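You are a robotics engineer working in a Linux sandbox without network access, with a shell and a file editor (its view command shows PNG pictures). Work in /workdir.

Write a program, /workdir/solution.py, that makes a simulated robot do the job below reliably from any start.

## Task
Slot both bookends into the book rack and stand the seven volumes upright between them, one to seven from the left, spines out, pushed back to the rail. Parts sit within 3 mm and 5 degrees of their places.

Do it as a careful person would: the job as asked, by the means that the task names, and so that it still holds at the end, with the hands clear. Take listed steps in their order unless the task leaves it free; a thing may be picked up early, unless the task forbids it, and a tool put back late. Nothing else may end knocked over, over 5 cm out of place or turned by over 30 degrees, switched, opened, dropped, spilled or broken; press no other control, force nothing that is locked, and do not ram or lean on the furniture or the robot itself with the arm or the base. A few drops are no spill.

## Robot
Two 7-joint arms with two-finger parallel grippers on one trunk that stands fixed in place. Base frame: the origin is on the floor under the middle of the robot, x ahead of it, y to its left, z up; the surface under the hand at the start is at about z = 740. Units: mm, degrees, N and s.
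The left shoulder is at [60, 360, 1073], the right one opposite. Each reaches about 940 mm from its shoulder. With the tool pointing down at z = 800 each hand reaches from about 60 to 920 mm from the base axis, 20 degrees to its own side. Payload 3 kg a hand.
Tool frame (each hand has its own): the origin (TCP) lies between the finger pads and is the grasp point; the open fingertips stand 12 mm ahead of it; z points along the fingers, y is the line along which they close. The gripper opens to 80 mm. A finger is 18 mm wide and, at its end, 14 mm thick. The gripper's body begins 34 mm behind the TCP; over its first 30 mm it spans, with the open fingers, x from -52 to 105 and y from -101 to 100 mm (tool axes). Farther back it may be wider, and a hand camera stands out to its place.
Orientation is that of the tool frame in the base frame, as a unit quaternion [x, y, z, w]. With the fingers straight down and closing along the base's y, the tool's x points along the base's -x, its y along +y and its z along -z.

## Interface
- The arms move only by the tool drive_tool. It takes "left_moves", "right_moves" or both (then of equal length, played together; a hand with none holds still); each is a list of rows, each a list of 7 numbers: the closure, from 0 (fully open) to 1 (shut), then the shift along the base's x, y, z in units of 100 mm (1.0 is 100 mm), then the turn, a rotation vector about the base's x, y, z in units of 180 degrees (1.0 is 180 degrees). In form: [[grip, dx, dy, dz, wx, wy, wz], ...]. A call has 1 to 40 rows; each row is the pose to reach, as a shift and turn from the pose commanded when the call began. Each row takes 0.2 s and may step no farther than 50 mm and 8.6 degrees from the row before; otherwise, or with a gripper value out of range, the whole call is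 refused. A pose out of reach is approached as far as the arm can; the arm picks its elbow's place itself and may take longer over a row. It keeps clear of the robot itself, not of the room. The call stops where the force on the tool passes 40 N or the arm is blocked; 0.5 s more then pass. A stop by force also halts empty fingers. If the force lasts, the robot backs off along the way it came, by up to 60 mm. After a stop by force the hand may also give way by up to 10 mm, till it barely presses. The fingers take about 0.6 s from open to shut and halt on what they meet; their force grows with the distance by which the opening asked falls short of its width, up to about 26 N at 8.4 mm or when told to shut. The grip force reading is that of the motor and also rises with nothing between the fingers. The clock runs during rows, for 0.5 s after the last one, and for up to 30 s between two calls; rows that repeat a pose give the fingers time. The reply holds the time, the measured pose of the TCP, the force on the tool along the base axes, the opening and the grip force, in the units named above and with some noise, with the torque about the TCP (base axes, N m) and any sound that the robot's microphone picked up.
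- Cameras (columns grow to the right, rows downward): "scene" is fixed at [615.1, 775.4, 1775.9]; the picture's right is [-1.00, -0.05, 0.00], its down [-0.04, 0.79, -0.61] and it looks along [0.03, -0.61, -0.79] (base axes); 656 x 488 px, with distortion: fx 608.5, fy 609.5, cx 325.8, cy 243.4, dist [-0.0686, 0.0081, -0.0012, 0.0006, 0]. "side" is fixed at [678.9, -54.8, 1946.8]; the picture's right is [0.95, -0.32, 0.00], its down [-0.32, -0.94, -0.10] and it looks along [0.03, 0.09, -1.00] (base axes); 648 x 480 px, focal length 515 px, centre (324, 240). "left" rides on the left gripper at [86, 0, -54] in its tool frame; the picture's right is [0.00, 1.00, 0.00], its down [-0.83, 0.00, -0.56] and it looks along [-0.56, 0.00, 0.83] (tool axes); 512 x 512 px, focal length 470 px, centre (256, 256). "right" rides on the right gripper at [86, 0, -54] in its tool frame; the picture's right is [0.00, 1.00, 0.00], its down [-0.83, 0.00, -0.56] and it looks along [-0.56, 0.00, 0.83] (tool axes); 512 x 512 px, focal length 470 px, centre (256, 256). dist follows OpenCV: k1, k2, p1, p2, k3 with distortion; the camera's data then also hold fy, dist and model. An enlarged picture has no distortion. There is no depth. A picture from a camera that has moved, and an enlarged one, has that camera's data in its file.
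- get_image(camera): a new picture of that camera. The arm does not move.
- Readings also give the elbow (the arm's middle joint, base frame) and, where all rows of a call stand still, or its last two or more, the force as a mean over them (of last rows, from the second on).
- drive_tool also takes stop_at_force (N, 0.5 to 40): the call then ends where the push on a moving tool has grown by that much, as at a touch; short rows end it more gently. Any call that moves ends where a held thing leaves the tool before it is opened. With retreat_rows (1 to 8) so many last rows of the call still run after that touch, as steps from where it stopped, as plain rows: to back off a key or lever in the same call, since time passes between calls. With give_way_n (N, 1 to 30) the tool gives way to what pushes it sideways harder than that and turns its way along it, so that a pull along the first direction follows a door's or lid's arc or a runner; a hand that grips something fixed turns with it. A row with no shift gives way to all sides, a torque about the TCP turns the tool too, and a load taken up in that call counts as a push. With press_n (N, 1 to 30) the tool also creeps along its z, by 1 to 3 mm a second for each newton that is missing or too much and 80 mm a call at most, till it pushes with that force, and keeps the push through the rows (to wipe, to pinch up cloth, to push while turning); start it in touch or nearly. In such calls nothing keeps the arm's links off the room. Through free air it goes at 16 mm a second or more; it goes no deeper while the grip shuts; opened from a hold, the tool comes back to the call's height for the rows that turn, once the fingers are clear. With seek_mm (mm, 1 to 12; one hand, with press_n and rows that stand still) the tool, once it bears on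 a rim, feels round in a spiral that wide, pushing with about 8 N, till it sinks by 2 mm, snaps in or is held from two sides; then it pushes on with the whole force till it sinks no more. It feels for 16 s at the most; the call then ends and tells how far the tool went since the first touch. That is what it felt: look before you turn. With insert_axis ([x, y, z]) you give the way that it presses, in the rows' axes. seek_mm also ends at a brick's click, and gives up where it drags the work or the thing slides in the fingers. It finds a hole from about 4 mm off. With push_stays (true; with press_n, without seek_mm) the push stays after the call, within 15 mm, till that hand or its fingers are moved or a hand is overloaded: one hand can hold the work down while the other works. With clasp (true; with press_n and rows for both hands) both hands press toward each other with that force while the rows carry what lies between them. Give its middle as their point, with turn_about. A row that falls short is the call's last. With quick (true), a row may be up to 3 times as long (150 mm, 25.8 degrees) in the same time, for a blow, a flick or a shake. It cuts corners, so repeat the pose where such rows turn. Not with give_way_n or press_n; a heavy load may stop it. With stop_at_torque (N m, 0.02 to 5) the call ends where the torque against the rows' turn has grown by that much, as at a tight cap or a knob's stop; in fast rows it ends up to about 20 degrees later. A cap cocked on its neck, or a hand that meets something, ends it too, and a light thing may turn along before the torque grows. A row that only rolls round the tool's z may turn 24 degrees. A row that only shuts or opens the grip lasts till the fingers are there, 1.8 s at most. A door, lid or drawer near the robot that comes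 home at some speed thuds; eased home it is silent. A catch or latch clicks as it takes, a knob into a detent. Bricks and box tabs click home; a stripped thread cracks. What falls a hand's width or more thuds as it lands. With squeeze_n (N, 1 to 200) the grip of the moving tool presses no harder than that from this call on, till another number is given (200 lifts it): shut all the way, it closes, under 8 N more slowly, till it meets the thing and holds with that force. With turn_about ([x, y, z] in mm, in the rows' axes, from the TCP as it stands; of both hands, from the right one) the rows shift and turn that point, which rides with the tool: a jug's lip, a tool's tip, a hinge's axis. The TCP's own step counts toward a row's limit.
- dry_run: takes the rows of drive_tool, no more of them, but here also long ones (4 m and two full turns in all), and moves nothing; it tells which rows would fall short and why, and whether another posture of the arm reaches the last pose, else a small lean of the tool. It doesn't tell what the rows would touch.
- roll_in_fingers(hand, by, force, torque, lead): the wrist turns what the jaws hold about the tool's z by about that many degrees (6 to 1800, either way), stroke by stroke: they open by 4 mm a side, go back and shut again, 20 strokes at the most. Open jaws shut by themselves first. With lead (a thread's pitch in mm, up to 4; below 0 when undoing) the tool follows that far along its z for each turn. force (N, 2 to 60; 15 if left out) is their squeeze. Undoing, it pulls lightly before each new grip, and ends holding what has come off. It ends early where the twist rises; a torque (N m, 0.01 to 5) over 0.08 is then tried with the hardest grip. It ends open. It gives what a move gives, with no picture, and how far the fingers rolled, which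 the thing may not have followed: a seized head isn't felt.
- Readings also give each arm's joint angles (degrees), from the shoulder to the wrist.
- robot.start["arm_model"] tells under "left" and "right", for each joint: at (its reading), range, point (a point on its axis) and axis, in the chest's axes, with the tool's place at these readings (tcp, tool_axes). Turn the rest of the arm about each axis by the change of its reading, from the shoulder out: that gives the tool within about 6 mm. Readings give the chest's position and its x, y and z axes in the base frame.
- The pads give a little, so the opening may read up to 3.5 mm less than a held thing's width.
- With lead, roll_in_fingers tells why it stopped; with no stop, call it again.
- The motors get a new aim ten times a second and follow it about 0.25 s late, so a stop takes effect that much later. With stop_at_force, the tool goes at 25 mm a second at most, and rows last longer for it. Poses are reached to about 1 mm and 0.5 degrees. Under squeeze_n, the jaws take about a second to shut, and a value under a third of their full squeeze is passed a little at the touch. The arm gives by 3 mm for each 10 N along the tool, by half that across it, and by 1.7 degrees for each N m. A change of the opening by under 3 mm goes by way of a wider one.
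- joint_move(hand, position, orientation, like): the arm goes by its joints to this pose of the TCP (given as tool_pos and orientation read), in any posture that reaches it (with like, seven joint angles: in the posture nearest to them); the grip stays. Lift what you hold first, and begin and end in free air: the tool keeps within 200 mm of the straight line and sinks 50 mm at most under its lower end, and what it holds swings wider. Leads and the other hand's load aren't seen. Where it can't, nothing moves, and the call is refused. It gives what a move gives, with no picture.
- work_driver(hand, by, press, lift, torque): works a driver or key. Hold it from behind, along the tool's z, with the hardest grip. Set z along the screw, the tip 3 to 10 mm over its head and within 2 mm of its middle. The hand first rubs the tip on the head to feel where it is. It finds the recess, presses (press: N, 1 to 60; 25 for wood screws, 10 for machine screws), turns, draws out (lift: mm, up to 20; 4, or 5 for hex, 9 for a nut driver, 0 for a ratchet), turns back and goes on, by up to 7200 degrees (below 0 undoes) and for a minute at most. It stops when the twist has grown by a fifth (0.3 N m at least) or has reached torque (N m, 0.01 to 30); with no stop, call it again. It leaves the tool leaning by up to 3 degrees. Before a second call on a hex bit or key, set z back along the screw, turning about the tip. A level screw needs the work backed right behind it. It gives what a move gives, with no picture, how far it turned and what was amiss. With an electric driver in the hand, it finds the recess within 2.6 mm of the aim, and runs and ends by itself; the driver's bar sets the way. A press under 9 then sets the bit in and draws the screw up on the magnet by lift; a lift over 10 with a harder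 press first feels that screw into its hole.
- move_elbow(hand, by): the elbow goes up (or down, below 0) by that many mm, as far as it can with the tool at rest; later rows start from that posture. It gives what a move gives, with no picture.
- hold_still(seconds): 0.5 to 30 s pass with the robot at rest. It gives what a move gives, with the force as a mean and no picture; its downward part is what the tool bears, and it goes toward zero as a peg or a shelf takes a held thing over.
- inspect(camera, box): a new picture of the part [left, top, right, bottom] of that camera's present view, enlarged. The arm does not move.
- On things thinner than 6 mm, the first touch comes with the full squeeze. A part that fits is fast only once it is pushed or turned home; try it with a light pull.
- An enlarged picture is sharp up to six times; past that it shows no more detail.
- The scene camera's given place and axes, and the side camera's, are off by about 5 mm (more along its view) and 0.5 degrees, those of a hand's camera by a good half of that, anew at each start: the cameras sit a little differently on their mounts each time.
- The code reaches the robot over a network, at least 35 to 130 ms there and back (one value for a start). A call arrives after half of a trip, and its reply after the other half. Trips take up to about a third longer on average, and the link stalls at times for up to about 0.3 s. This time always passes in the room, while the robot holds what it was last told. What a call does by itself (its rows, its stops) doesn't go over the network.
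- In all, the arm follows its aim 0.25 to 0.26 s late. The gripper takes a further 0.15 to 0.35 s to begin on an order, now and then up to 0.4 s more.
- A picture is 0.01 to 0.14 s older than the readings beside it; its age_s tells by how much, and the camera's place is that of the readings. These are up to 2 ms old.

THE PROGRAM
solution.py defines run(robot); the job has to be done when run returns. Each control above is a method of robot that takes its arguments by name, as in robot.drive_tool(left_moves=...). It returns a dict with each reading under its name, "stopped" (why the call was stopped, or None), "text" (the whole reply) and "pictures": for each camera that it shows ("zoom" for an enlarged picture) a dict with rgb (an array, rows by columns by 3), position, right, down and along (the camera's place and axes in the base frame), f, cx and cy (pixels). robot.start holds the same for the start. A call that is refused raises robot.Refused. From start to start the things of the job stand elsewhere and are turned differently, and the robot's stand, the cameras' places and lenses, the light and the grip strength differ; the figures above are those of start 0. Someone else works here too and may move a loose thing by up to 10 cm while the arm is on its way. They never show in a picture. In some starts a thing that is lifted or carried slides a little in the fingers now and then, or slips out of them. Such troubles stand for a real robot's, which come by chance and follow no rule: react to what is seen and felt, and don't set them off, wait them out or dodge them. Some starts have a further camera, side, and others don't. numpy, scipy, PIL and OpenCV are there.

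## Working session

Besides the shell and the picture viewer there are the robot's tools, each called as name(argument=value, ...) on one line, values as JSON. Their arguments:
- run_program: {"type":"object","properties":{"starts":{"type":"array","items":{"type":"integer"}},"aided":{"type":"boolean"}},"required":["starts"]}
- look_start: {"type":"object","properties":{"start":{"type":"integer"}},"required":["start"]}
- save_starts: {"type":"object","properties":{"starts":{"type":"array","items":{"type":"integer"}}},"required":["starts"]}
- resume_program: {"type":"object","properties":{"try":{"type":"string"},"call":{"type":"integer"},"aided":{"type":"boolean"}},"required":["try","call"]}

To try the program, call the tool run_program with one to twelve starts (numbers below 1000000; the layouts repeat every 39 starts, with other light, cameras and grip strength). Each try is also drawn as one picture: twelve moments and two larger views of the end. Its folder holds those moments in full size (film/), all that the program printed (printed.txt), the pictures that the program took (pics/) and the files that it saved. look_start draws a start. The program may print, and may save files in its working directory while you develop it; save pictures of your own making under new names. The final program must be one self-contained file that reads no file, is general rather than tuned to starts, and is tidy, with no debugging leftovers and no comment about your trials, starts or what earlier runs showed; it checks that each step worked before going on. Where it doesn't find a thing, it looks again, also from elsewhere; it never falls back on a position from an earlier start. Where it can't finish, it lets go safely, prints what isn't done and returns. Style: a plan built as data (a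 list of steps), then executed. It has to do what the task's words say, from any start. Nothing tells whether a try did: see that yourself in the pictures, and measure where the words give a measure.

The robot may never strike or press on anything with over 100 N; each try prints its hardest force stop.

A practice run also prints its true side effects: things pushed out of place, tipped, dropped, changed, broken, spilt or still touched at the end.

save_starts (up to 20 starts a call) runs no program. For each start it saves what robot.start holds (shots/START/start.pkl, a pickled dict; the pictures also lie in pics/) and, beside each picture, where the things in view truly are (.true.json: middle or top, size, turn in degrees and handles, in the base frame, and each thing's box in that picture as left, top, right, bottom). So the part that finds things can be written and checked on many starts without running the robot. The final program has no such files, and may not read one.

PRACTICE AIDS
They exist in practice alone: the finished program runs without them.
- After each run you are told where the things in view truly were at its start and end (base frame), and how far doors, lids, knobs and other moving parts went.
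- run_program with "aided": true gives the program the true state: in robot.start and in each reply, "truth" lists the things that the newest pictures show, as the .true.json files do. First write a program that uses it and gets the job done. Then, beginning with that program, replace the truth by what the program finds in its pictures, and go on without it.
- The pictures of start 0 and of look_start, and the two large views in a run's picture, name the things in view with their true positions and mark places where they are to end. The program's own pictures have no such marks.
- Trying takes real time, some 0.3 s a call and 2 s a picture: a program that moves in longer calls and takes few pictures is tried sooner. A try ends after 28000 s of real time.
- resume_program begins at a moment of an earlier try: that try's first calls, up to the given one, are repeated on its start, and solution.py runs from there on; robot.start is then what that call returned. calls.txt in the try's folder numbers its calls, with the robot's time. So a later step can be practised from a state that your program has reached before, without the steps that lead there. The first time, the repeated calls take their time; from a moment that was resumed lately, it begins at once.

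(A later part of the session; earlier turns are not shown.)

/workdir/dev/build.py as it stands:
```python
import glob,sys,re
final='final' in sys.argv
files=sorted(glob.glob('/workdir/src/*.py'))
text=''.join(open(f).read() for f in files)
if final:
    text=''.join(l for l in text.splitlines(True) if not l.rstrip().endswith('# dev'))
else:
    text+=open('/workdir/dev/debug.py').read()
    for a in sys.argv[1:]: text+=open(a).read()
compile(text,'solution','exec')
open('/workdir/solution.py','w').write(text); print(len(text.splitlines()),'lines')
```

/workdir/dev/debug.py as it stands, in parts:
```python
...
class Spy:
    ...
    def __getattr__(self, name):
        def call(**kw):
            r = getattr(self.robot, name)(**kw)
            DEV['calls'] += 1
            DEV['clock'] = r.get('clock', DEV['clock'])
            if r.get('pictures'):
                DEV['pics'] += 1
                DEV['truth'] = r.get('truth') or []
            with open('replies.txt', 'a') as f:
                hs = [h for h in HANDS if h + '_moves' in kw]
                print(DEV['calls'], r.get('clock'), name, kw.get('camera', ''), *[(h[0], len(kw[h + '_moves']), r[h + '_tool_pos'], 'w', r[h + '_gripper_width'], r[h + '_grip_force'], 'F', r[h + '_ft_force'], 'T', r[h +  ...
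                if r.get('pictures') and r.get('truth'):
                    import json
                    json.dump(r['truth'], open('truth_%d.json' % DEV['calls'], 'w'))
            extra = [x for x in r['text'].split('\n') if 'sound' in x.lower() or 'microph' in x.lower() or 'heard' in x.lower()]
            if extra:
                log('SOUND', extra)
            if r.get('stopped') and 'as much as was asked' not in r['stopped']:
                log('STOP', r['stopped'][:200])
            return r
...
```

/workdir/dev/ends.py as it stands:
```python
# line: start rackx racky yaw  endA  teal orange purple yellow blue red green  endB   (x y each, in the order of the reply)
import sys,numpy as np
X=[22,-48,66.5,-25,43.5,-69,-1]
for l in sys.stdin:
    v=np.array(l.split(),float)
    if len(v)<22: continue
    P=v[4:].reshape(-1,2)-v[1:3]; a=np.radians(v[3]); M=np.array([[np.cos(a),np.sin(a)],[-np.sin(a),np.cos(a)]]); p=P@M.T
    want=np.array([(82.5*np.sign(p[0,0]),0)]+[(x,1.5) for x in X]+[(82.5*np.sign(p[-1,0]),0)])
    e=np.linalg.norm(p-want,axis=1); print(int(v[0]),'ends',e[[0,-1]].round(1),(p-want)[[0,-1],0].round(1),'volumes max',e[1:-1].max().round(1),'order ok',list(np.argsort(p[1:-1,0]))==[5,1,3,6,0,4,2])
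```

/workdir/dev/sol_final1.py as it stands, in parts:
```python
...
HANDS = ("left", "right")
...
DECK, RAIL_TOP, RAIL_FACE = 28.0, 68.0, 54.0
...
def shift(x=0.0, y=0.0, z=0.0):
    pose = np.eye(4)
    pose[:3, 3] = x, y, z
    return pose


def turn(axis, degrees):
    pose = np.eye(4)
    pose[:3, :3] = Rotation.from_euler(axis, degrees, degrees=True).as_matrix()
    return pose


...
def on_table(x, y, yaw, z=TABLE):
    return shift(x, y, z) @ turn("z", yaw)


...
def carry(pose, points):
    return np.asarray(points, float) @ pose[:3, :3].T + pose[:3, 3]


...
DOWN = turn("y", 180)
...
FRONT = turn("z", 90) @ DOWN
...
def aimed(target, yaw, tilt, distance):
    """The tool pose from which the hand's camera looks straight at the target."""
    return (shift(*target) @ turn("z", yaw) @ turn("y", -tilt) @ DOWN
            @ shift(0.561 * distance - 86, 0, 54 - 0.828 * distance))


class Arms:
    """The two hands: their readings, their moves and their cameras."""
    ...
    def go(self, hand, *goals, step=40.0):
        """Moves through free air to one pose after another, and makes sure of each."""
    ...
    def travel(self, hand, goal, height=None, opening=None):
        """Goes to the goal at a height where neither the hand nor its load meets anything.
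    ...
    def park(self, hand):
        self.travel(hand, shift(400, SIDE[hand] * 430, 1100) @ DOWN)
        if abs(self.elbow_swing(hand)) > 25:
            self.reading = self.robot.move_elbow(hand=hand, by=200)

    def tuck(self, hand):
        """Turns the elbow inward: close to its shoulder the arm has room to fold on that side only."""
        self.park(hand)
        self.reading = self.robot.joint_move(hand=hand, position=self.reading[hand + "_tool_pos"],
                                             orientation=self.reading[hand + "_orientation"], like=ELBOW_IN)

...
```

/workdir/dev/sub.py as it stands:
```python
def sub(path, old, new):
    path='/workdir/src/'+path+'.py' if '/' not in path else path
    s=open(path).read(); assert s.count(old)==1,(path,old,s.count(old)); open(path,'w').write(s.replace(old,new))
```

run_program(starts=[252,253,254,255,256,257,258,259,260,261,262,290])

```text
start 252: the program ran to its end; ended at 1134 s after 536 calls; force stops 0; side effects: none; picture: runs/032_start252/film.png
truly, at the start (base frame, mm): book rack middle [775.0, -69.0, 774.0], turned 146.0 degrees; slot-in bookend middle [768.0, 249.0, 830.0], turned -89.0 degrees; teal volume middle [769.0, 198.0, 800.0], turned -89.0 degrees; orange volume middle [769.0, 149.0, 800.0], turned -89.0 degrees; purple volume middle [770.0, 100.0, 800.0], turned -89.0 degrees; yellow volume middle [718.0, -261.0, 800.0], turned -99.0 degrees; blue volume middle [710.0, -310.0, 800.0], turned -99.0 degrees; red volume middle [702.0, -358.0, 800.0], turned -99.0 degrees; green volume middle [695.0, -407.0, 800.0], turned -99.0 degrees; slot-in bookend middle [687.0, -457.0, 830.0], turned -99.0 degrees; small book holder middle [769.0, 174.0, 755.0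], turned -89.0 degrees; long book holder middle [702.0, -358.0, 755.0], turned -99.0 degrees
truly, at the end (base frame, mm): book rack middle [660.0, -65.0, 774.0], turned -100.0 degrees; slot-in bookend middle [674.0, 16.0, 830.0], turned -100.0 degrees; teal volume middle [657.0, -86.0, 843.0], turned -100.0 degrees; orange volume middle [670.0, -17.0, 843.0], turned -100.0 degrees; purple volume middle [649.0, -132.0, 843.0], turned -100.0 degrees; yellow volume middle [666.0, -40.0, 843.0], turned -100.0 degrees; blue volume middle [653.0, -108.0, 843.0], turned -100.0 degrees; red volume middle [673.0, 3.0, 843.0], turned -100.0 degrees; green volume middle [661.0, -64.0, 843.0], turned -100.0 degrees; slot-in bookend middle [644.0, -148.0, 830.0], turned -100.0 degrees
truly, parts that move: bookkeeping textbook cover turns from 0 (shut) to 175 (open) degrees: -0 at the start, -0 to -0 on the way, -0 at the end; workbook cover turns from 0 (shut) to 175 (open) degrees: -0 at the start, -0 to -0 on the way, -0 at the end; open book front half turns from 0 (shut) to 190 (open) degrees: 200.8 at the start, 200.8 to 200.8 on the way, 200.8 at the end
Done.

start 253: the program ran to its end; ended at 1223 s after 576 calls; force stops 0; side effects: none; picture: runs/032_start253/film.png
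truly, at the start (base frame, mm): book rack middle [856.0, -11.0, 774.0], turned 53.0 degrees; slot-in bookend middle [682.0, 339.0, 830.0], turned -87.0 degrees; teal volume middle [684.0, 288.0, 800.0], turned -87.0 degrees; orange volume middle [687.0, 239.0, 800.0], turned -87.0 degrees; purple volume middle [690.0, 190.0, 800.0], turned -87.0 degrees; yellow volume middle [647.0, -216.0, 800.0], turned -77.0 degrees; blue volume middle [658.0, -264.0, 800.0], turned -77.0 degrees; red volume middle [670.0, -312.0, 800.0], turned -77.0 degrees; green volume middle [681.0, -359.0, 800.0], turned -77.0 degrees; slot-in bookend middle [692.0, -409.0, 830.0], turned -77.0 degrees; long book holder middle [670.0, -312.0, 755.0], turned -77.0 degrees; small book holder middle [686.0, 264.0, 755.0], turned -87.0 degrees; book card middle [850.0, -305.0, 740.0]; ink pad middle [880.0, -450.0, 748.0], turned -90.0 degrees
truly, at the end (base frame, mm): book rack middle [639.0, -2.0, 774.0], turned -65.0 degrees; slot-in bookend middle [604.0, 74.0, 830.0], turned -65.0 degrees; teal volume middle [649.0, -22.0, 843.0], turned -65.0 degrees; orange volume middle [620.0, 43.0, 843.0], turned -65.0 degrees; purple volume middle [668.0, -62.0, 843.0], turned -65.0 degrees; yellow volume middle [630.0, 21.0, 843.0], turned -66.0 degrees; blue volume middle [658.0, -41.0, 843.0], turned -65.0 degrees; red volume middle [611.0, 62.0, 843.0], turned -66.0 degrees; green volume middle [640.0, -1.0, 843.0], turned -66.0 degrees; slot-in bookend middle [674.0, -77.0, 830.0], turned -65.0 degrees
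truly, parts that move: open book front half turns from 0 (shut) to 190 (open) degrees: 200.8 at the start, 200.8 to 200.8 on the way, 200.8 at the end; workbook cover turns from 0 (shut) to 175 (open) degrees: -0 at the start, -0 to -0 on the way, -0 at the end; open book front binding turns from -3 (shut) to 46 (open) degrees: 40.6 at the start, 40.6 to 40.6 on the way, 40.6 at the end; teal textbook cover turns from 0 (shut) to 175 (open) degrees: -0 at the start, -0 to -0 on the way, -0 at the end; essay book cover turns from 0 (shut) to 175 (open) degrees: -0 at the start, -0 to -0 on the way, -0 at the end; psychology book cover turns from 0 (shut) to 175 (open) degrees: -0 at the start, -0 to -0 on the way, -0 at the end; bookkeeping textbook cover turns from 0 (shut) to 175 (open) degrees: -0 at the start, -0 to -0 on the way, -0 at the end
Done.

start 254: the program ran to its end; ended at 1237 s after 577 calls; force stops 0; side effects: none; picture: runs/032_start254/film.png
truly, at the start (base frame, mm): book rack middle [808.0, -58.0, 774.0], turned -84.0 degrees; slot-in bookend middle [723.0, 267.0, 830.0], turned -87.0 degrees; teal volume middle [725.0, 216.0, 800.0], turned -87.0 degrees; orange volume middle [728.0, 167.0, 800.0], turned -87.0 degrees; purple volume middle [730.0, 118.0, 800.0], turned -87.0 degrees; yellow volume middle [694.0, -249.0, 800.0], turned -109.0 degrees; blue volume middle [679.0, -296.0, 800.0], turned -109.0 degrees; red volume middle [663.0, -342.0, 800.0], turned -109.0 degrees; green volume middle [647.0, -388.0, 800.0], turned -109.0 degrees; slot-in bookend middle [631.0, -437.0, 830.0], turned -109.0 degrees; long book holder middle [663.0, -342.0, 755.0], turned -109.0 degrees; small book holder middle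 [727.0, 191.0, 755.0], turned -87.0 degrees
truly, at the end (base frame, mm): book rack middle [722.0, -55.0, 774.0], turned -110.0 degrees; slot-in bookend middle [750.0, 23.0, 830.0], turned -110.0 degrees; teal volume middle [716.0, -76.0, 843.0], turned -109.0 degrees; orange volume middle [740.0, -9.0, 843.0], turned -110.0 degrees; purple volume middle [701.0, -117.0, 843.0], turned -110.0 degrees; yellow volume middle [732.0, -31.0, 843.0], turned -110.0 degrees; blue volume middle [709.0, -96.0, 843.0], turned -109.0 degrees; red volume middle [747.0, 10.0, 843.0], turned -110.0 degrees; green volume middle [724.0, -54.0, 843.0], turned -110.0 degrees; slot-in bookend middle [694.0, -134.0, 830.0], turned -110.0 degrees; long book holder middle [663.0, -342.0, 755.0], turned -109.0 degrees
truly, parts that move: open book front half turns from 0 (shut) to 190 (open) degrees: 200.8 at the start, 200.8 to 200.8 on the way, 200.8 at the end; workbook cover turns from 0 (shut) to 175 (open) degrees: -0 at the start, -0 to -0 on the way, -0 at the end; open book front binding turns from -3 (shut) to 46 (open) degrees: 40.6 at the start, 40.6 to 40.6 on the way, 40.6 at the end; open book back binding turns from -3 (shut) to 46 (open) degrees: 40.6 at the start, 40.6 to 40.6 on the way, 40.6 at the end; essay book cover turns from 0 (shut) to 175 (open) degrees: -0 at the start, -0 to -0 on the way, -0 at the end; psychology book cover turns from 0 (shut) to 175 (open) degrees: -0 at the start, -0 to -0 on the way, -0 at the end; bookkeeping textbook cover turns from 0 (shut) to 175 (open) degrees: -0 at the start, -0 to -0 on the way, -0 at the end
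Done.

start 255: the program ran to its end; ended at 1093 s after 505 calls; force stops 0; side effects: none; picture: runs/032_start255/film.png
truly, at the start (base frame, mm): book rack middle [799.0, -79.0, 774.0], turned 163.0 degrees; slot-in bookend middle [754.0, 271.0, 830.0], turned -108.0 degrees; teal volume middle [738.0, 223.0, 800.0], turned -108.0 degrees; orange volume middle [722.0, 176.0, 800.0], turned -108.0 degrees; purple volume middle [707.0, 130.0, 800.0], turned -108.0 degrees; yellow volume middle [625.0, -243.0, 800.0], turned -82.0 degrees; blue volume middle [632.0, -291.0, 800.0], turned -82.0 degrees; red volume middle [639.0, -340.0, 800.0], turned -82.0 degrees; green volume middle [647.0, -388.0, 800.0], turned -82.0 degrees; slot-in bookend middle [654.0, -439.0, 830.0], turned -82.0 degrees; long book holder middle [639.0, -340.0, 755.0], turned -82.0 degrees; book card middle [850.0, -355.0, 740.0]; ink pad middle [880.0, -500.0, 748.0], turned -90.0 degrees; rubber stamp middle [850.0, -600.0, 779.0], turned -82.0 degrees
truly, at the end (base frame, mm): book rack middle [601.0, -46.0, 774.0], turned -85.0 degrees; slot-in bookend middle [593.0, 36.0, 830.0], turned -85.0 degrees; teal volume middle [604.0, -67.0, 843.0], turned -85.0 degrees; orange volume middle [597.0, 3.0, 843.0], turned -85.0 degrees; purple volume middle [608.0, -112.0, 843.0], turned -85.0 degrees; yellow volume middle [600.0, -21.0, 843.0], turned -85.0 degrees; blue volume middle [606.0, -88.0, 843.0], turned -85.0 degrees; red volume middle [595.0, 23.0, 843.0], turned -84.0 degrees; green volume middle [602.0, -45.0, 843.0], turned -85.0 degrees; slot-in bookend middle [608.0, -128.0, 830.0], turned -85.0 degrees; long book holder middle [639.0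, -340.0, 755.0], turned -82.0 degrees
truly, parts that move: open book front half turns from 0 (shut) to 190 (open) degrees: 200.8 at the start, 200.8 to 200.8 on the way, 200.8 at the end; open book front binding turns from -3 (shut) to 46 (open) degrees: 40.6 at the start, 40.6 to 40.6 on the way, 40.6 at the end; workbook cover turns from 0 (shut) to 175 (open) degrees: -0 at the start, -0 to -0 on the way, -0 at the end; essay book cover turns from 0 (shut) to 175 (open) degrees: -0 at the start, -0 to -0 on the way, -0 at the end; bookkeeping textbook cover turns from 0 (shut) to 175 (open) degrees: -0 at the start, -0 to -0 on the way, -0 at the end; teal textbook cover turns from 0 (shut) to 175 (open) degrees: -0 at the start, -0 to -0 on the way, -0 at the end
Done.

start 256: the program ran to its end; ended at 1139 s after 532 calls; force stops 0; side effects: none; picture: runs/032_start256/film.png
truly, at the start (base frame, mm): book rack middle [829.0, -6.0, 774.0], turned 100.0 degrees; slot-in bookend middle [795.0, 326.0, 830.0], turned -94.0 degrees; teal volume middle [791.0, 276.0, 800.0], turned -94.0 degrees; orange volume middle [788.0, 227.0, 800.0], turned -94.0 degrees; purple volume middle [784.0, 178.0, 800.0], turned -94.0 degrees; yellow volume middle [713.0, -227.0, 800.0], turned -91.0 degrees; blue volume middle [712.0, -276.0, 800.0], turned -91.0 degrees; red volume middle [711.0, -325.0, 800.0], turned -91.0 degrees; green volume middle [710.0, -374.0, 800.0], turned -91.0 degrees; slot-in bookend middle [709.0, -425.0, 830.0], turned -91.0 degrees
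truly, at the end (base frame, mm): book rack middle [681.0, -27.0, 774.0], turned -85.0 degrees; slot-in bookend middle [672.0, 57.0, 830.0], turned -85.0 degrees; teal volume middle [684.0, -49.0, 843.0], turned -84.0 degrees; orange volume middle [677.0, 21.0, 843.0], turned -85.0 degrees; purple volume middle [688.0, -94.0, 843.0], turned -85.0 degrees; yellow volume middle [679.0, -1.0, 843.0], turned -85.0 degrees; blue volume middle [686.0, -70.0, 843.0], turned -84.0 degrees; red volume middle [675.0, 42.0, 843.0], turned -85.0 degrees; green volume middle [681.0, -26.0, 843.0], turned -85.0 degrees; slot-in bookend middle [688.0, -108.0, 830.0], turned -85.0 degrees
truly, parts that move: open book front half turns from 0 (shut) to 190 (open) degrees: 200.8 at the start, 200.8 to 200.8 on the way, 200.8 at the end; workbook cover turns from 0 (shut) to 175 (open) degrees: -0 at the start, -0 to -0 on the way, -0 at the end; bookkeeping textbook cover turns from 0 (shut) to 175 (open) degrees: -0 at the start, -0 to -0 on the way, -0 at the end; teal textbook cover turns from 0 (shut) to 175 (open) degrees: -0 at the start, -0 to -0 on the way, -0 at the end
Done.

start 257: the program ran to its end; ended at 1195 s after 553 calls; force stops 0; side effects: none; picture: runs/032_start257/film.png
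truly, at the start (base frame, mm): book rack middle [814.0, 38.0, 774.0], turned -96.0 degrees; slot-in bookend middle [727.0, 367.0, 830.0], turned -93.0 degrees; teal volume middle [724.0, 316.0, 800.0], turned -93.0 degrees; orange volume middle [721.0, 267.0, 800.0], turned -93.0 degrees; purple volume middle [719.0, 218.0, 800.0], turned -93.0 degrees; yellow volume middle [801.0, -147.0, 800.0], turned -95.0 degrees; blue volume middle [797.0, -196.0, 800.0], turned -95.0 degrees; red volume middle [794.0, -244.0, 800.0], turned -95.0 degrees; green volume middle [790.0, -293.0, 800.0], turned -95.0 degrees; slot-in bookend middle [786.0, -344.0, 830.0], turned -95.0 degrees; small book holder middle [723.0, 292.0, 755.0], turned -93.0 degrees
truly, at the end (base frame, mm): book rack middle [729.0, 36.0, 774.0], turned -70.0 degrees; slot-in bookend middle [700.0, 114.0, 830.0], turned -70.0 degrees; teal volume middle [737.0, 16.0, 843.0], turned -70.0 degrees; orange volume middle [713.0, 83.0, 843.0], turned -70.0 degrees; purple volume middle [752.0, -26.0, 843.0], turned -70.0 degrees; yellow volume middle [721.0, 61.0, 843.0], turned -70.0 degrees; blue volume middle [744.0, -5.0, 843.0], turned -70.0 degrees; red volume middle [706.0, 102.0, 843.0], turned -71.0 degrees; green volume middle [729.0, 38.0, 843.0], turned -70.0 degrees; slot-in bookend middle [756.0, -41.0, 830.0], turned -70.0 degrees
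truly, parts that move: open book front half turns from 0 (shut) to 190 (open) degrees: 200.8 at the start, 200.8 to 200.8 on the way, 200.8 at the end; open book front binding turns from -3 (shut) to 46 (open) degrees: 40.6 at the start, 40.6 to 40.6 on the way, 40.6 at the end; workbook cover turns from 0 (shut) to 175 (open) degrees: -0 at the start, -0 to -0 on the way, -0 at the end; bookkeeping textbook cover turns from 0 (shut) to 175 (open) degrees: -0 at the start, -0 to -0 on the way, -0 at the end
stand volume 2: the left hand was stopped: stopped in row 1 (left hand): the held thing left the tool; the commanded pose is now the measured one
Done.

start 258: the program ran to its end; ended at 1233 s after 597 calls; force stops 0; side effects: none; picture: runs/032_start258/film.png
truly, at the start (base frame, mm): book rack middle [805.0, -54.0, 774.0], turned -124.0 degrees; slot-in bookend middle [682.0, 288.0, 830.0], turned -92.0 degrees; teal volume middle [680.0, 238.0, 800.0], turned -92.0 degrees; orange volume middle [679.0, 189.0, 800.0], turned -92.0 degrees; purple volume middle [677.0, 140.0, 800.0], turned -92.0 degrees; yellow volume middle [676.0, -274.0, 800.0], turned -82.0 degrees; blue volume middle [683.0, -322.0, 800.0], turned -82.0 degrees; red volume middle [690.0, -371.0, 800.0], turned -82.0 degrees; green volume middle [697.0, -420.0, 800.0], turned -82.0 degrees; slot-in bookend middle [704.0, -470.0, 830.0], turned -82.0 degrees; small book holder middle [680.0, 213.0, 755.0], turned -92.0 degrees
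truly, at the end (base frame, mm): book rack middle [684.0, -33.0, 774.0], turned -155.0 degrees; slot-in bookend middle [759.0, 2.0, 830.0], turned -155.0 degrees; teal volume middle [665.0, -43.0, 843.0], turned -155.0 degrees; orange volume middle [729.0, -14.0, 843.0], turned -155.0 degrees; purple volume middle [624.0, -61.0, 843.0], turned -155.0 degrees; yellow volume middle [708.0, -23.0, 843.0], turned -155.0 degrees; blue volume middle [645.0, -52.0, 843.0], turned -155.0 degrees; red volume middle [748.0, -5.0, 843.0], turned -156.0 degrees; green volume middle [686.0, -33.0, 843.0], turned -156.0 degrees; slot-in bookend middle [608.0, -67.0, 831.0], turned -155.0 degrees
truly, parts that move: open book front half turns from 0 (shut) to 190 (open) degrees: 200.8 at the start, 200.8 to 200.8 on the way, 200.8 at the end; workbook cover turns from 0 (shut) to 175 (open) degrees: -0 at the start, -0 to -0 on the way, -0 at the end; open book front binding turns from -3 (shut) to 46 (open) degrees: 40.6 at the start, 40.6 to 40.6 on the way, 40.6 at the end; open book back binding turns from -3 (shut) to 46 (open) degrees: 40.6 at the start, 40.6 to 40.6 on the way, 40.6 at the end; essay book cover turns from 0 (shut) to 175 (open) degrees: -0 at the start, -0 to -0 on the way, -0 at the end; psychology book cover turns from 0 (shut) to 175 (open) degrees: -0 at the start, -0 to -0 on the way, -0 at the end; bookkeeping textbook cover turns from 0 (shut) to 175 (open) degrees: -0 at the start, -0 to -0 on the way, -0 at the end
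Done.

start 259: the program ran to its end; ended at 1069 s after 477 calls; force stops 0; side effects: none; picture: runs/032_start259/film.png
truly, at the start (base frame, mm): book rack middle [717.0, 88.0, 774.0], turned -168.0 degrees; slot-in bookend middle [691.0, 411.0, 830.0], turned -103.0 degrees; teal volume middle [679.0, 361.0, 800.0], turned -103.0 degrees; orange volume middle [668.0, 314.0, 800.0], turned -103.0 degrees; purple volume middle [656.0, 266.0, 800.0], turned -103.0 degrees; yellow volume middle [532.0, -79.0, 800.0], turned -80.0 degrees; blue volume middle [540.0, -127.0, 800.0], turned -80.0 degrees; red volume middle [548.0, -175.0, 800.0], turned -80.0 degrees; green volume middle [556.0, -223.0, 800.0], turned -80.0 degrees; slot-in bookend middle [564.0, -274.0, 830.0], turned -80.0 degrees; long book holder middle [548.0, -175.0, 755.0], turned -80.0 degrees; book card middle [750.0, -205.0, 740.0]; small book holder middle [673.0, 337.0, 755.0], turned -103.0 degrees; ink pad middle [780.0, -350.0, 748.0], turned -90.0 degrees; book card middle [860.0, -195.0, 740.0]; rubber stamp middle [750.0, -450.0, 779.0], turned -82.0 degrees
truly, at the end (base frame, mm): book rack middle [690.0, 71.0, 774.0], turned -80.0 degrees; slot-in bookend middle [676.0, 152.0, 830.0], turned -80.0 degrees; teal volume middle [695.0, 48.0, 843.0], turned -80.0 degrees; orange volume middle [683.0, 118.0, 843.0], turned -80.0 degrees; purple volume middle [703.0, 4.0, 843.0], turned -80.0 degrees; yellow volume middle [687.0, 95.0, 843.0], turned -80.0 degrees; blue volume middle [699.0, 27.0, 843.0], turned -80.0 degrees; red volume middle [679.0, 139.0, 843.0], turned -80.0 degrees; green volume middle [691.0, 71.0, 843.0], turned -80.0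 degrees; slot-in bookend middle [704.0, -11.0, 830.0], turned -80.0 degrees
truly, parts that move: open book front half turns from 0 (shut) to 190 (open) degrees: 200.8 at the start, 200.8 to 200.8 on the way, 200.8 at the end; workbook cover turns from 0 (shut) to 175 (open) degrees: -0 at the start, -0 to -0 on the way, -0 at the end; open book front binding turns from -3 (shut) to 46 (open) degrees: 40.6 at the start, 40.6 to 40.6 on the way, 40.6 at the end; open book back binding turns from -3 (shut) to 46 (open) degrees: 40.6 at the start, 40.6 to 40.6 on the way, 40.6 at the end; essay book cover turns from 0 (shut) to 175 (open) degrees: -0 at the start, -0 to -0 on the way, -0 at the end; teal textbook cover turns from 0 (shut) to 175 (open) degrees: -0 at the start, -0 to -0 on the way, -0 at the end; psychology book cover turns from 0 (shut) to 175 (open) degrees: -0 at the start, -0 to -0 on the way, -0 at the end; bookkeeping textbook cover turns from 0 (shut) to 175 (open) degrees: -0 at the start, -0 to -0 on the way, -0 at the end
Done.

start 260: the program ran to its end; ended at 1079 s after 524 calls; force stops 0; side effects: none; picture: runs/032_start260/film.png
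truly, at the start (base frame, mm): book rack middle [697.0, -42.0, 774.0], turned -91.0 degrees; slot-in bookend middle [654.0, 330.0, 830.0], turned -81.0 degrees; teal volume middle [662.0, 279.0, 800.0], turned -81.0 degrees; orange volume middle [670.0, 231.0, 800.0], turned -81.0 degrees; purple volume middle [677.0, 183.0, 800.0], turned -81.0 degrees; yellow volume middle [607.0, -216.0, 800.0], turned -80.0 degrees; blue volume middle [616.0, -264.0, 800.0], turned -80.0 degrees; red volume middle [625.0, -312.0, 800.0], turned -80.0 degrees; green volume middle [634.0, -361.0, 800.0], turned -80.0 degrees; slot-in bookend middle [643.0, -411.0, 830.0], turned -80.0 degrees; long book holder middle [625.0, -312.0, 755.0], turned -80.0 degrees; small book holder middle [666.0, 255.0, 755.0], turned -81.0 degrees; book card middle [800.0, -305.0, 740.0]
truly, at the end (base frame, mm): book rack middle [697.0, -42.0, 774.0], turned -91.0 degrees; slot-in bookend middle [698.0, 40.0, 830.0], turned -91.0 degrees; teal volume middle [697.0, -65.0, 843.0], turned -91.0 degrees; orange volume middle [699.0, 7.0, 843.0], turned -91.0 degrees; purple volume middle [696.0, -109.0, 843.0], turned -91.0 degrees; yellow volume middle [698.0, -17.0, 843.0], turned -91.0 degrees; blue volume middle [697.0, -86.0, 843.0], turned -91.0 degrees; red volume middle [699.0, 28.0, 843.0], turned -91.0 degrees; green volume middle [698.0, -42.0, 843.0], turned -91.0 degrees; slot-in bookend middle [695.0, -127.0, 830.0], turned -91.0 degrees; long book holder middle [625.0, -313.0, 755.0], turned -80.0 degrees
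truly, parts that move: bookkeeping textbook cover turns from 0 (shut) to 175 (open) degrees: -0 at the start, -0 to -0 on the way, -0 at the end; psychology book cover turns from 0 (shut) to 175 (open) degrees: -0 at the start, -0 to -0 on the way, -0 at the end; open book front half turns from 0 (shut) to 190 (open) degrees: 200.8 at the start, 200.8 to 200.8 on the way, 200.8 at the end; workbook cover turns from 0 (shut) to 175 (open) degrees: -0 at the start, -0 to -0 on the way, -0 at the end; essay book cover turns from 0 (shut) to 175 (open) degrees: -0 at the start, -0 to -0 on the way, -0 at the end
Done.

start 261: the program ran to its end; ended at 1266 s after 583 calls; force stops 0; side effects: none; picture: runs/032_start261/film.png
truly, at the start (base frame, mm): book rack middle [820.0, 7.0, 774.0], turned -173.0 degrees; slot-in bookend middle [745.0, 308.0, 830.0], turned -115.0 degrees; teal volume middle [724.0, 262.0, 800.0], turned -115.0 degrees; orange volume middle [704.0, 218.0, 800.0], turned -115.0 degrees; purple volume middle [683.0, 173.0, 800.0], turned -115.0 degrees; yellow volume middle [684.0, -202.0, 800.0], turned -80.0 degrees; blue volume middle [692.0, -250.0, 800.0], turned -80.0 degrees; red volume middle [701.0, -298.0, 800.0], turned -80.0 degrees; green volume middle [710.0, -346.0, 800.0], turned -80.0 degrees; slot-in bookend middle [719.0, -396.0, 830.0], turned -80.0 degrees; long book holder middle [701.0, -298.0, 755.0], turned -80.0 degrees; small book holder middle [714.0, 240.0, 755.0], turned -115.0 degrees
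truly, at the end (base frame, mm): book rack middle [692.0, -10.0, 774.0], turned -105.0 degrees; slot-in bookend middle [713.0, 70.0, 830.0], turned -105.0 degrees; teal volume middle [687.0, -32.0, 843.0], turned -105.0 degrees; orange volume middle [705.0, 36.0, 843.0], turned -105.0 degrees; purple volume middle [675.0, -76.0, 843.0], turned -105.0 degrees; yellow volume middle [699.0, 14.0, 843.0], turned -105.0 degrees; blue volume middle [681.0, -53.0, 843.0], turned -105.0 degrees; red volume middle [711.0, 57.0, 843.0], turned -105.0 degrees; green volume middle [693.0, -9.0, 843.0], turned -105.0 degrees; slot-in bookend middle [670.0, -89.0, 830.0], turned -105.0 degrees
truly, parts that move: open book front half turns from 0 (shut) to 190 (open) degrees: 200.8 at the start, 200.8 to 200.8 on the way, 200.8 at the end; essay book cover turns from 0 (shut) to 175 (open) degrees: -0 at the start, -0 to -0 on the way, -0 at the end; bookkeeping textbook cover turns from 0 (shut) to 175 (open) degrees: -0 at the start, -0 to -0 on the way, -0 at the end
stand volume 6: the right hand was stopped: stopped in row 7 (right hand): the held thing left the tool; the commanded pose is now the measured one
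Done.

start 262: the program ran to its end; ended at 1141 s after 551 calls; force stops 0; side effects: none; picture: runs/032_start262/film.png
truly, at the start (base frame, mm): book rack middle [673.0, -46.0, 774.0], turned -96.0 degrees; slot-in bookend middle [510.0, 297.0, 830.0], turned -65.0 degrees; teal volume middle [531.0, 251.0, 800.0], turned -65.0 degrees; orange volume middle [552.0, 207.0, 800.0], turned -65.0 degrees; purple volume middle [573.0, 163.0, 800.0], turned -65.0 degrees; yellow volume middle [470.0, -181.0, 800.0], turned -88.0 degrees; blue volume middle [471.0, -230.0, 800.0], turned -88.0 degrees; red volume middle [473.0, -279.0, 800.0], turned -88.0 degrees; green volume middle [475.0, -327.0, 800.0], turned -88.0 degrees; slot-in bookend middle [477.0, -378.0, 830.0], turned -88.0 degrees; long book holder middle [473.0, -279.0, 755.0], turned -88.0 degrees; book card middle [650.0, -305.0, 740.0]; small book holder middle [542.0, 229.0, 755.0], turned -65.0 degrees; book card middle [760.0, -295.0, 740.0]; ink pad middle [680.0, -450.0, 748.0], turned -90.0 degrees; open book front half middle [968.0, 149.0, 850.0], turned to 200.8 degrees (shut 0.0, open 190.0)
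truly, at the end (base frame, mm): book rack middle [673.0, -46.0, 774.0], turned -96.0 degrees; slot-in bookend middle [680.0, 37.0, 830.0], turned -96.0 degrees; teal volume middle [672.0, -68.0, 843.0], turned -96.0 degrees; orange volume middle [678.0, 3.0, 843.0], turned -96.0 degrees; purple volume middle [667.0, -113.0, 843.0], turned -96.0 degrees; yellow volume middle [676.0, -21.0, 843.0], turned -95.0 degrees; blue volume middle [669.0, -90.0, 843.0], turned -96.0 degrees; red volume middle [681.0, 23.0, 843.0], turned -96.0 degrees; green volume middle [674.0, -45.0, 843.0], turned -96.0 degrees; slot-in bookend middle [664.0, -129.0, 831.0], turned -96.0 degrees; long book holder middle [473.0, -278.0, 755.0], turned -88.0 degrees; small book holder middle [541.0, 229.0, 755.0], turned -65.0 degrees; rubber stamp middle [650.0, -550.0, 779.0], turned -82.0 degrees; ink pad middle [680.0, -450.0, 748.0], turned -90.0 degrees
truly, parts that move: open book front half turns from 0 (shut) to 190 (open) degrees: 200.8 at the start, 200.8 to 200.8 on the way, 200.8 at the end; essay book cover turns from 0 (shut) to 175 (open) degrees: -0 at the start, -0 to -0 on the way, -0 at the end; open book front binding turns from -3 (shut) to 46 (open) degrees: 40.6 at the start, 40.6 to 40.6 on the way, 40.6 at the end; psychology book cover turns from 0 (shut) to 175 (open) degrees: -0 at the start, -0 to -0 on the way, -0 at the end; open book back binding turns from -3 (shut) to 46 (open) degrees: 40.6 at the start, 40.6 to 40.6 on the way, 40.6 at the end; workbook cover turns from 0 (shut) to 175 (open) degrees: -0 at the start, -0 to -0 on the way, -0 at the end; dictionary cover turns from 0 (shut) to 175 (open) degrees: -0 at the start, -0 to -0 on the way, -0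 at the end; bookkeeping textbook cover turns from 0 (shut) to 175 (open) degrees: -0 at the start, -0 to -0 on the way, -0 at the end
Done.

start 290: the program ran to its end; ended at 751 s after 389 calls; force stops 0; side effects: none; picture: runs/032_start290/film.png
truly, at the start (base frame, mm): book rack middle [435.0, -12.0, 774.0], turned -3.0 degrees; slot-in bookend middle [562.0, 308.0, 830.0], turned -120.0 degrees; teal volume middle [537.0, 264.0, 800.0], turned -120.0 degrees; orange volume middle [513.0, 221.0, 800.0], turned -120.0 degrees; purple volume middle [489.0, 178.0, 800.0], turned -120.0 degrees; yellow volume middle [348.0, -206.0, 800.0], turned -98.0 degrees; blue volume middle [342.0, -255.0, 800.0], turned -98.0 degrees; red volume middle [336.0, -303.0, 800.0], turned -98.0 degrees; green volume middle [329.0, -352.0, 800.0], turned -98.0 degrees; slot-in bookend middle [322.0, -402.0, 830.0], turned -98.0 degrees; small book holder middle [525.0, 242.0, 755.0], turned -120.0 degrees; book card middle [550.0, -305.0, 740.0]; book card middle [660.0, -295.0, 740.0]; ink pad middle [580.0, -450.0, 748.0], turned -90.0 degrees; rubber stamp middle [550.0, -550.0, 779.0], turned -82.0 degrees; highlighter middle [730.0, -410.0, 749.0], turned -70.0 degrees
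truly, at the end (base frame, mm): book rack middle [440.0, -20.0, 774.0], turned -85.0 degrees; slot-in bookend middle [433.0, 63.0, 830.0], turned -85.0 degrees; teal volume middle [537.0, 264.0, 800.0], turned -120.0 degrees; orange volume middle [437.0, 29.0, 843.0], turned -85.0 degrees; purple volume middle [489.0, 178.0, 800.0], turned -120.0 degrees; yellow volume middle [439.0, 5.0, 843.0], turned -85.0 degrees; blue volume middle [342.0, -255.0, 800.0], turned -98.0 degrees; red volume middle [435.0, 49.0, 843.0], turned -85.0 degrees; green volume middle [329.0, -352.0, 800.0], turned -98.0 degrees; slot-in bookend middle [446.0, -102.0, 830.0], turned -85.0 degrees; long book holder middle [336.0, -303.0, 755.0], turned -98.0 degrees; rubber stamp middle [550.0, -550.0, 779.0], turned -82.0 degrees; ink pad middle [580.0, -450.0, 748.0], turned -90.0 degrees; book card middle [550.0, -305.0, 740.0]; small book holder middle [525.0, 242.0, 755.0], turned -120.0 degrees; pen middle [560.0, -660.0, 745.0], turned -20.0 degrees
truly, parts that move: open book front half turns from 0 (shut) to 190 (open) degrees: 200.8 at the start, 200.8 to 200.8 on the way, 200.8 at the end; teal textbook cover turns from 0 (shut) to 175 (open) degrees: -0 at the start, -0 to -0 on the way, -0 at the end; bookkeeping textbook cover turns from 0 (shut) to 175 (open) degrees: -0 at the start, -0 to -0 on the way, -0 at the end; workbook cover turns from 0 (shut) to 175 (open) degrees: -0 at the start, -0 to -0 on the way, -0 at the end; essay book cover turns from 0 (shut) to 175 (open) degrees: -0 at the start, -0 to -0 on the way, -0 at the end; open book back binding turns from -3 (shut) to 46 (open) degrees: 40.6 at the start, 40.6 to 40.6 on the way, 40.6 at the end; psychology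 book cover turns from 0 (shut) to 175 (open) degrees: -0 at the start, -0 to -0 on the way, -0 at the end; open book front binding turns from -3 (shut) to 46 (open) degrees: 40.6 at the start, 40.6 to 40.6 on the way, 40.6 at the end
stand volume 4: the right hand does not reach [ 329. -352.  877.]
stand volume 4: the right hand does not reach [ 329. -352.  877.]
stand volume 4: the right hand does not reach [ 329. -352.  877.]
Not done: stand volume 4, stand volume 5, stand volume 6, stand volume 7, close up the left end of the row, close up the right end of the row, check the row, take the hands away
```

```bash
cd /workdir && python dev/ends.py <<'E'
252 660 -65 -100 674 16 657 -86 670 -17 649 -132 666 -40 653 -108 673 3 661 -64 644 -148
253 639 -2 -65 604 74 649 -22 620 43 668 -62 630 21 658 -41 611 62 640 -1 674 -77
254 722 -55 -110 750 23 716 -76 740 -9 701 -117 732 -31 709 -96 747 10 724 -54 694 -134
255 601 -46 -85 593 36 604 -67 597 3 608 -112 600 -21 606 -88 595 23 602 -45 608 -128
256 681 -27 -85 672 57 684 -49 677 21 688 -94 679 -1 686 -70 675 42 681 -26 688 -108
257 729 36 -70 700 114 737 16 713 83 752 -26 721 61 744 -5 706 102 729 38 756 -41
258 684 -33 -155 759 2 665 -43 729 -14 624 -61 708 -23 645 -52 748 -5 686 -33 608 -67
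259 690 71 -80 676 152 695 48 683 118 703 4 687 95 699 27 679 139 691 71 704 -11
260 697 -42 -91 698 40 697 -65 699 7 696 -109 698 -17 697 -86 699 28 698 -42 695 -127
261 692 -10 -105 713 70 687 -32 705 36 675 -76 699 14 681 -53 711 57 693 -9 670 -89
262 673 -46 -96 680 37 672 -68 678 3 667 -113 676 -21 669 -90 681 23 674 -45 664 -129
E
grep -n -v "drive_tool" runs/032_start290/calls.txt | tail -42 | awk '{printf "%s %s %s; ", $1,$2,$4}'; ls runs/032_start290/film; python - <<'E'
from PIL import Image
import glob
fs=sorted(glob.glob('/workdir/runs/032_start290/film/*.png'))[-4:]+sorted(glob.glob('/workdir/runs/027_start251/film/*.png'))[-4:]
print(fs)
E
```

```text
252 ends [0.4 2.4] [0.3 2. ] volumes max 1.6 order ok True
253 ends [1.2 0.3] [-1.2  0.3] volumes max 1.0 order ok True
254 ends [0.5 1.5] [-0.4  1.3] volumes max 1.4 order ok True
255 ends [0.8 0.3] [ 0.1 -0.2] volumes max 1.7 order ok True
256 ends [2.6 1.2] [-2.  -1.2] volumes max 1.6 order ok True
257 ends [0.9 1.3] [-0.7 -0.9] volumes max 1.7 order ok True
258 ends [0.3 1.5] [-0.3  0.7] volumes max 1.5 order ok True
259 ends [0.4 0.8] [0.3 0.7] volumes max 1.8 order ok True
260 ends [0.7 2.6] [0.5 2.5] volumes max 1.5 order ok True
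261 ends [0.5 0.9] [-0.2 -0.5] volumes max 1.9 order ok True
262 ends [1.9 1. ] [-0.8  1. ] volumes max 2.1 order ok True
164:164 327.9 get_image; 173:173 350.8 get_image; 181:181 373.6 move_elbow; 182:182 374.5 move_elbow; 184:184 379.6 get_image; 204:204 425.1 move_elbow; 208:208 428.7 get_image; 209:209 430.1 move_elbow; 212:212 433.8 get_image; 218:218 439.5 get_image; 222:222 449.4 move_elbow; 227:227 461.1 get_image; 238:238 489.8 get_image; 262:262 537.1 get_image; 265:265 540.3 get_image; 270:270 545.4 get_image; 279:279 568.2 get_image; 287:287 592.6 move_elbow; 289:289 594.6 move_elbow; 292:292 601.5 get_image; 314:314 648.2 move_elbow; 318:318 651.8 get_image; 323:323 659.7 get_image; 332:332 670.8 move_elbow; 333:333 671.7 move_elbow; 336:336 676.1 get_image; 339:339 679.6 get_image; 341:341 682.1 get_image; 346:346 690.9 get_image; 349:349 694.3 get_image; 351:351 696.8 get_image; 353:353 701.1 get_image; 362:362 712.9 move_elbow; 363:363 713.8 move_elbow; 365:365 717.2 get_image; 367:367 719.8 get_image; 369:369 722.3 get_image; 374:374 731.1 get_image; 377:377 734.6 get_image; 379:379 737.1 get_image; 381:381 741.6 get_image; 389:389 751.3 move_elbow; 00_0s.png
01_17s.png
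02_62s.png
03_99s.png
04_141s.png
05_178s.png
06_240s.png
07_300s.png
08_375s.png
09_472s.png
10_620s.png
11_751s.png
['/workdir/runs/032_start290/film/08_375s.png', '/workdir/runs/032_start290/film/09_472s.png', '/workdir/runs/032_start290/film/10_620s.png', '/workdir/runs/032_start290/film/11_751s.png', '/workdir/runs/027_start251/film/08_450s.png', '/workdir/runs/027_start251/film/09_562s.png', '/workdir/runs/027_start251/film/10_700s.png', '/workdir/runs/027_start251/film/11_745s.png']
```

View /workdir/runs/032_start290/film.png

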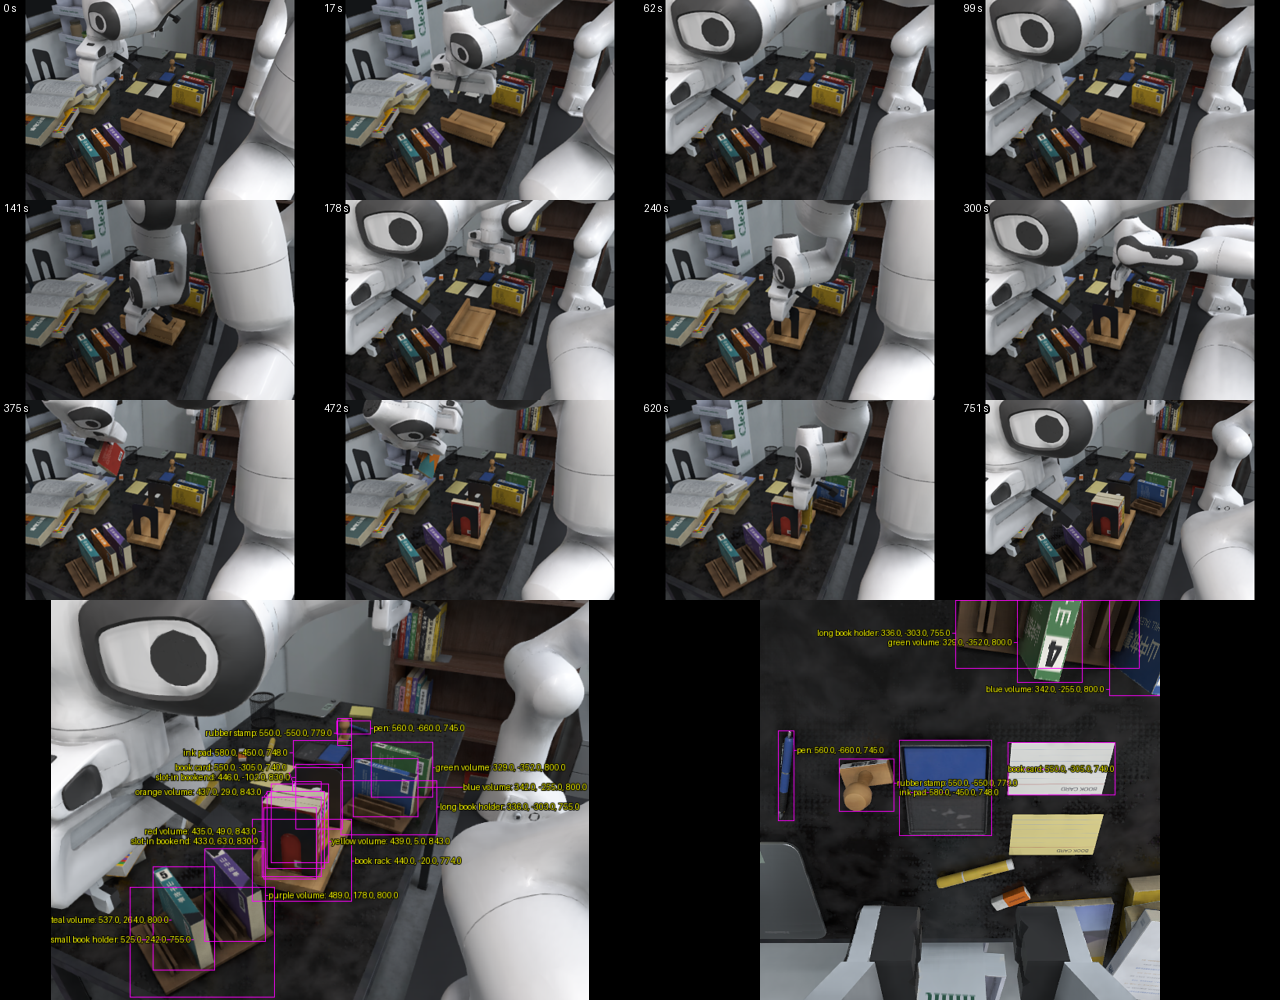

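```bash
cd /workdir && grep -n joint_move runs/032_start290/calls.txt; cat > dev/x3.py <<'E'


def run(robot):
    arms, hand = Arms(robot), 'right'
    arms.park('left')
    def show(n): print(n, arms.tool(hand)[:3, 3].round(), np.array(arms.reading[hand + '_joint angles']).round())
    rack = on_table(440, -20, -85)
    for start in (rack @ shift(0, -170, 260) @ FRONT, aimed(carry(rack, (0, 0, DECK)), 80, 5, 330)):
      for forced in (False, True):
        arms.park(hand)
        arms.travel(hand, start); show('from')
        tool = shift(329, -352, 877) @ turn('z', -8) @ DOWN
        try:
            if forced:
                arms.tuck(hand)
            arms.travel(hand, shift(z=88) @ tool @ shift(20), opening=26); show(' look, forced tuck %s' % forced)
            arms.go(hand, shift(z=88) @ tool, tool); show(' down')
        except Trouble as e:
            show(' ' + str(e))
    arms.park(hand)
E
python dev/build.py dev/x3.py
```

```text
47:47 100.2 s joint_move
1646 lines
```

run_program(starts=[290], aided=true)

```text
start 290: the program ran to its end; ended at 81 s after 50 calls; force stops 0; side effects: none; picture: runs/033_start290/film.png
truly, at the start (base frame, mm): book rack middle [435.0, -12.0, 774.0], turned -3.0 degrees; slot-in bookend middle [562.0, 308.0, 830.0], turned -120.0 degrees; teal volume middle [537.0, 264.0, 800.0], turned -120.0 degrees; orange volume middle [513.0, 221.0, 800.0], turned -120.0 degrees; purple volume middle [489.0, 178.0, 800.0], turned -120.0 degrees; yellow volume middle [348.0, -206.0, 800.0], turned -98.0 degrees; blue volume middle [342.0, -255.0, 800.0], turned -98.0 degrees; red volume middle [336.0, -303.0, 800.0], turned -98.0 degrees; green volume middle [329.0, -352.0, 800.0], turned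 -98.0 degrees; slot-in bookend middle [322.0, -402.0, 830.0], turned -98.0 degrees; small book holder middle [525.0, 242.0, 755.0], turned -120.0 degrees; book card middle [550.0, -305.0, 740.0]; book card middle [660.0, -295.0, 740.0]; ink pad middle [580.0, -450.0, 748.0], turned -90.0 degrees; rubber stamp middle [550.0, -550.0, 779.0], turned -82.0 degrees; highlighter middle [730.0, -410.0, 749.0], turned -70.0 degrees
truly, at the end (base frame, mm): book rack middle [435.0, -12.0, 774.0], turned -3.0 degrees; slot-in bookend middle [562.0, 308.0, 830.0], turned -120.0 degrees; teal volume middle [537.0, 264.0, 800.0], turned -120.0 degrees; orange volume middle [513.0, 221.0, 800.0], turned -120.0 degrees; purple volume middle [489.0, 178.0, 800.0], turned -120.0 degrees; yellow volume middle [348.0, -206.0, 800.0], turned -98.0 degrees; blue volume middle [342.0, -255.0, 800.0], turned -98.0 degrees; red volume middle [336.0, -303.0, 800.0], turned -98.0 degrees; green volume middle [329.0, -352.0, 800.0], turned -98.0 degrees; slot-in bookend middle [322.0, -403.0, 830.0], turned -98.0 degrees; long book holder middle [336.0, -303.0, 755.0], turned -98.0 degrees; rubber stamp middle [550.0, -550.0, 779.0], turned -82.0 degrees; ink pad middle [580.0, -450.0, 748.0], turned -90.0 degrees; book card middle [550.0, -305.0, 740.0]; small book holder middle [525.0, 242.0, 755.0], turned -120.0 degrees; pen middle [560.0, -660.0, 745.0], turned -20.0 degrees
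from [ 271.  -34. 1000.] [ 20. -28.  37. 152.  21.  52.  36.]
 look, forced tuck False [ 309. -351.  965.] [-46. -76.  57. 173.  56.  80. -32.]
 down [ 328. -355.  878.] [-53. -63.  79. 173.  75.  64. -37.]
from [ 270.  -34. 1000.] [ 10. -32.  47. 152.  29.  55.  30.]
 look, forced tuck True [ 309. -350.  965.] [-42. -73.  54. 174.  53.  77. -29.]
 down [ 329. -354.  879.] [-52. -56.  76. 173.  71.  58. -35.]
from [ 420. -136.  978.] [  8. -16.  24. 151.  15.  42. -61.]
 look, forced tuck False [ 310. -349.  966.] [-41. -71.  52. 174.  51.  75. -28.]
 down [ 330. -353.  878.] [-49. -52.  74. 174.  68.  53. -33.]
from [ 420. -136.  978.] [  3. -16.  29. 150.  18.  42. -62.]
 look, forced tuck True [ 310. -348.  965.] [-44. -75.  56. 173.  55.  79. -31.]
 down [ 328. -353.  879.] [-52. -61.  78. 173.  74.  62. -37.]
```

```bash
cd /workdir && python - <<'E'
exec(open('dev/sub.py').read())
sub('dev/debug.py',"""(r.get('stopped') or '')[:70], file=f)""","""(r.get('stopped') or '')[:70], 'J', *[np.round(r[h + '_joint angles']).astype(int).tolist() for h in HANDS if h + '_joint angles' in r], file=f)""")
E
python dev/build.py
```

```text
1626 lines
```

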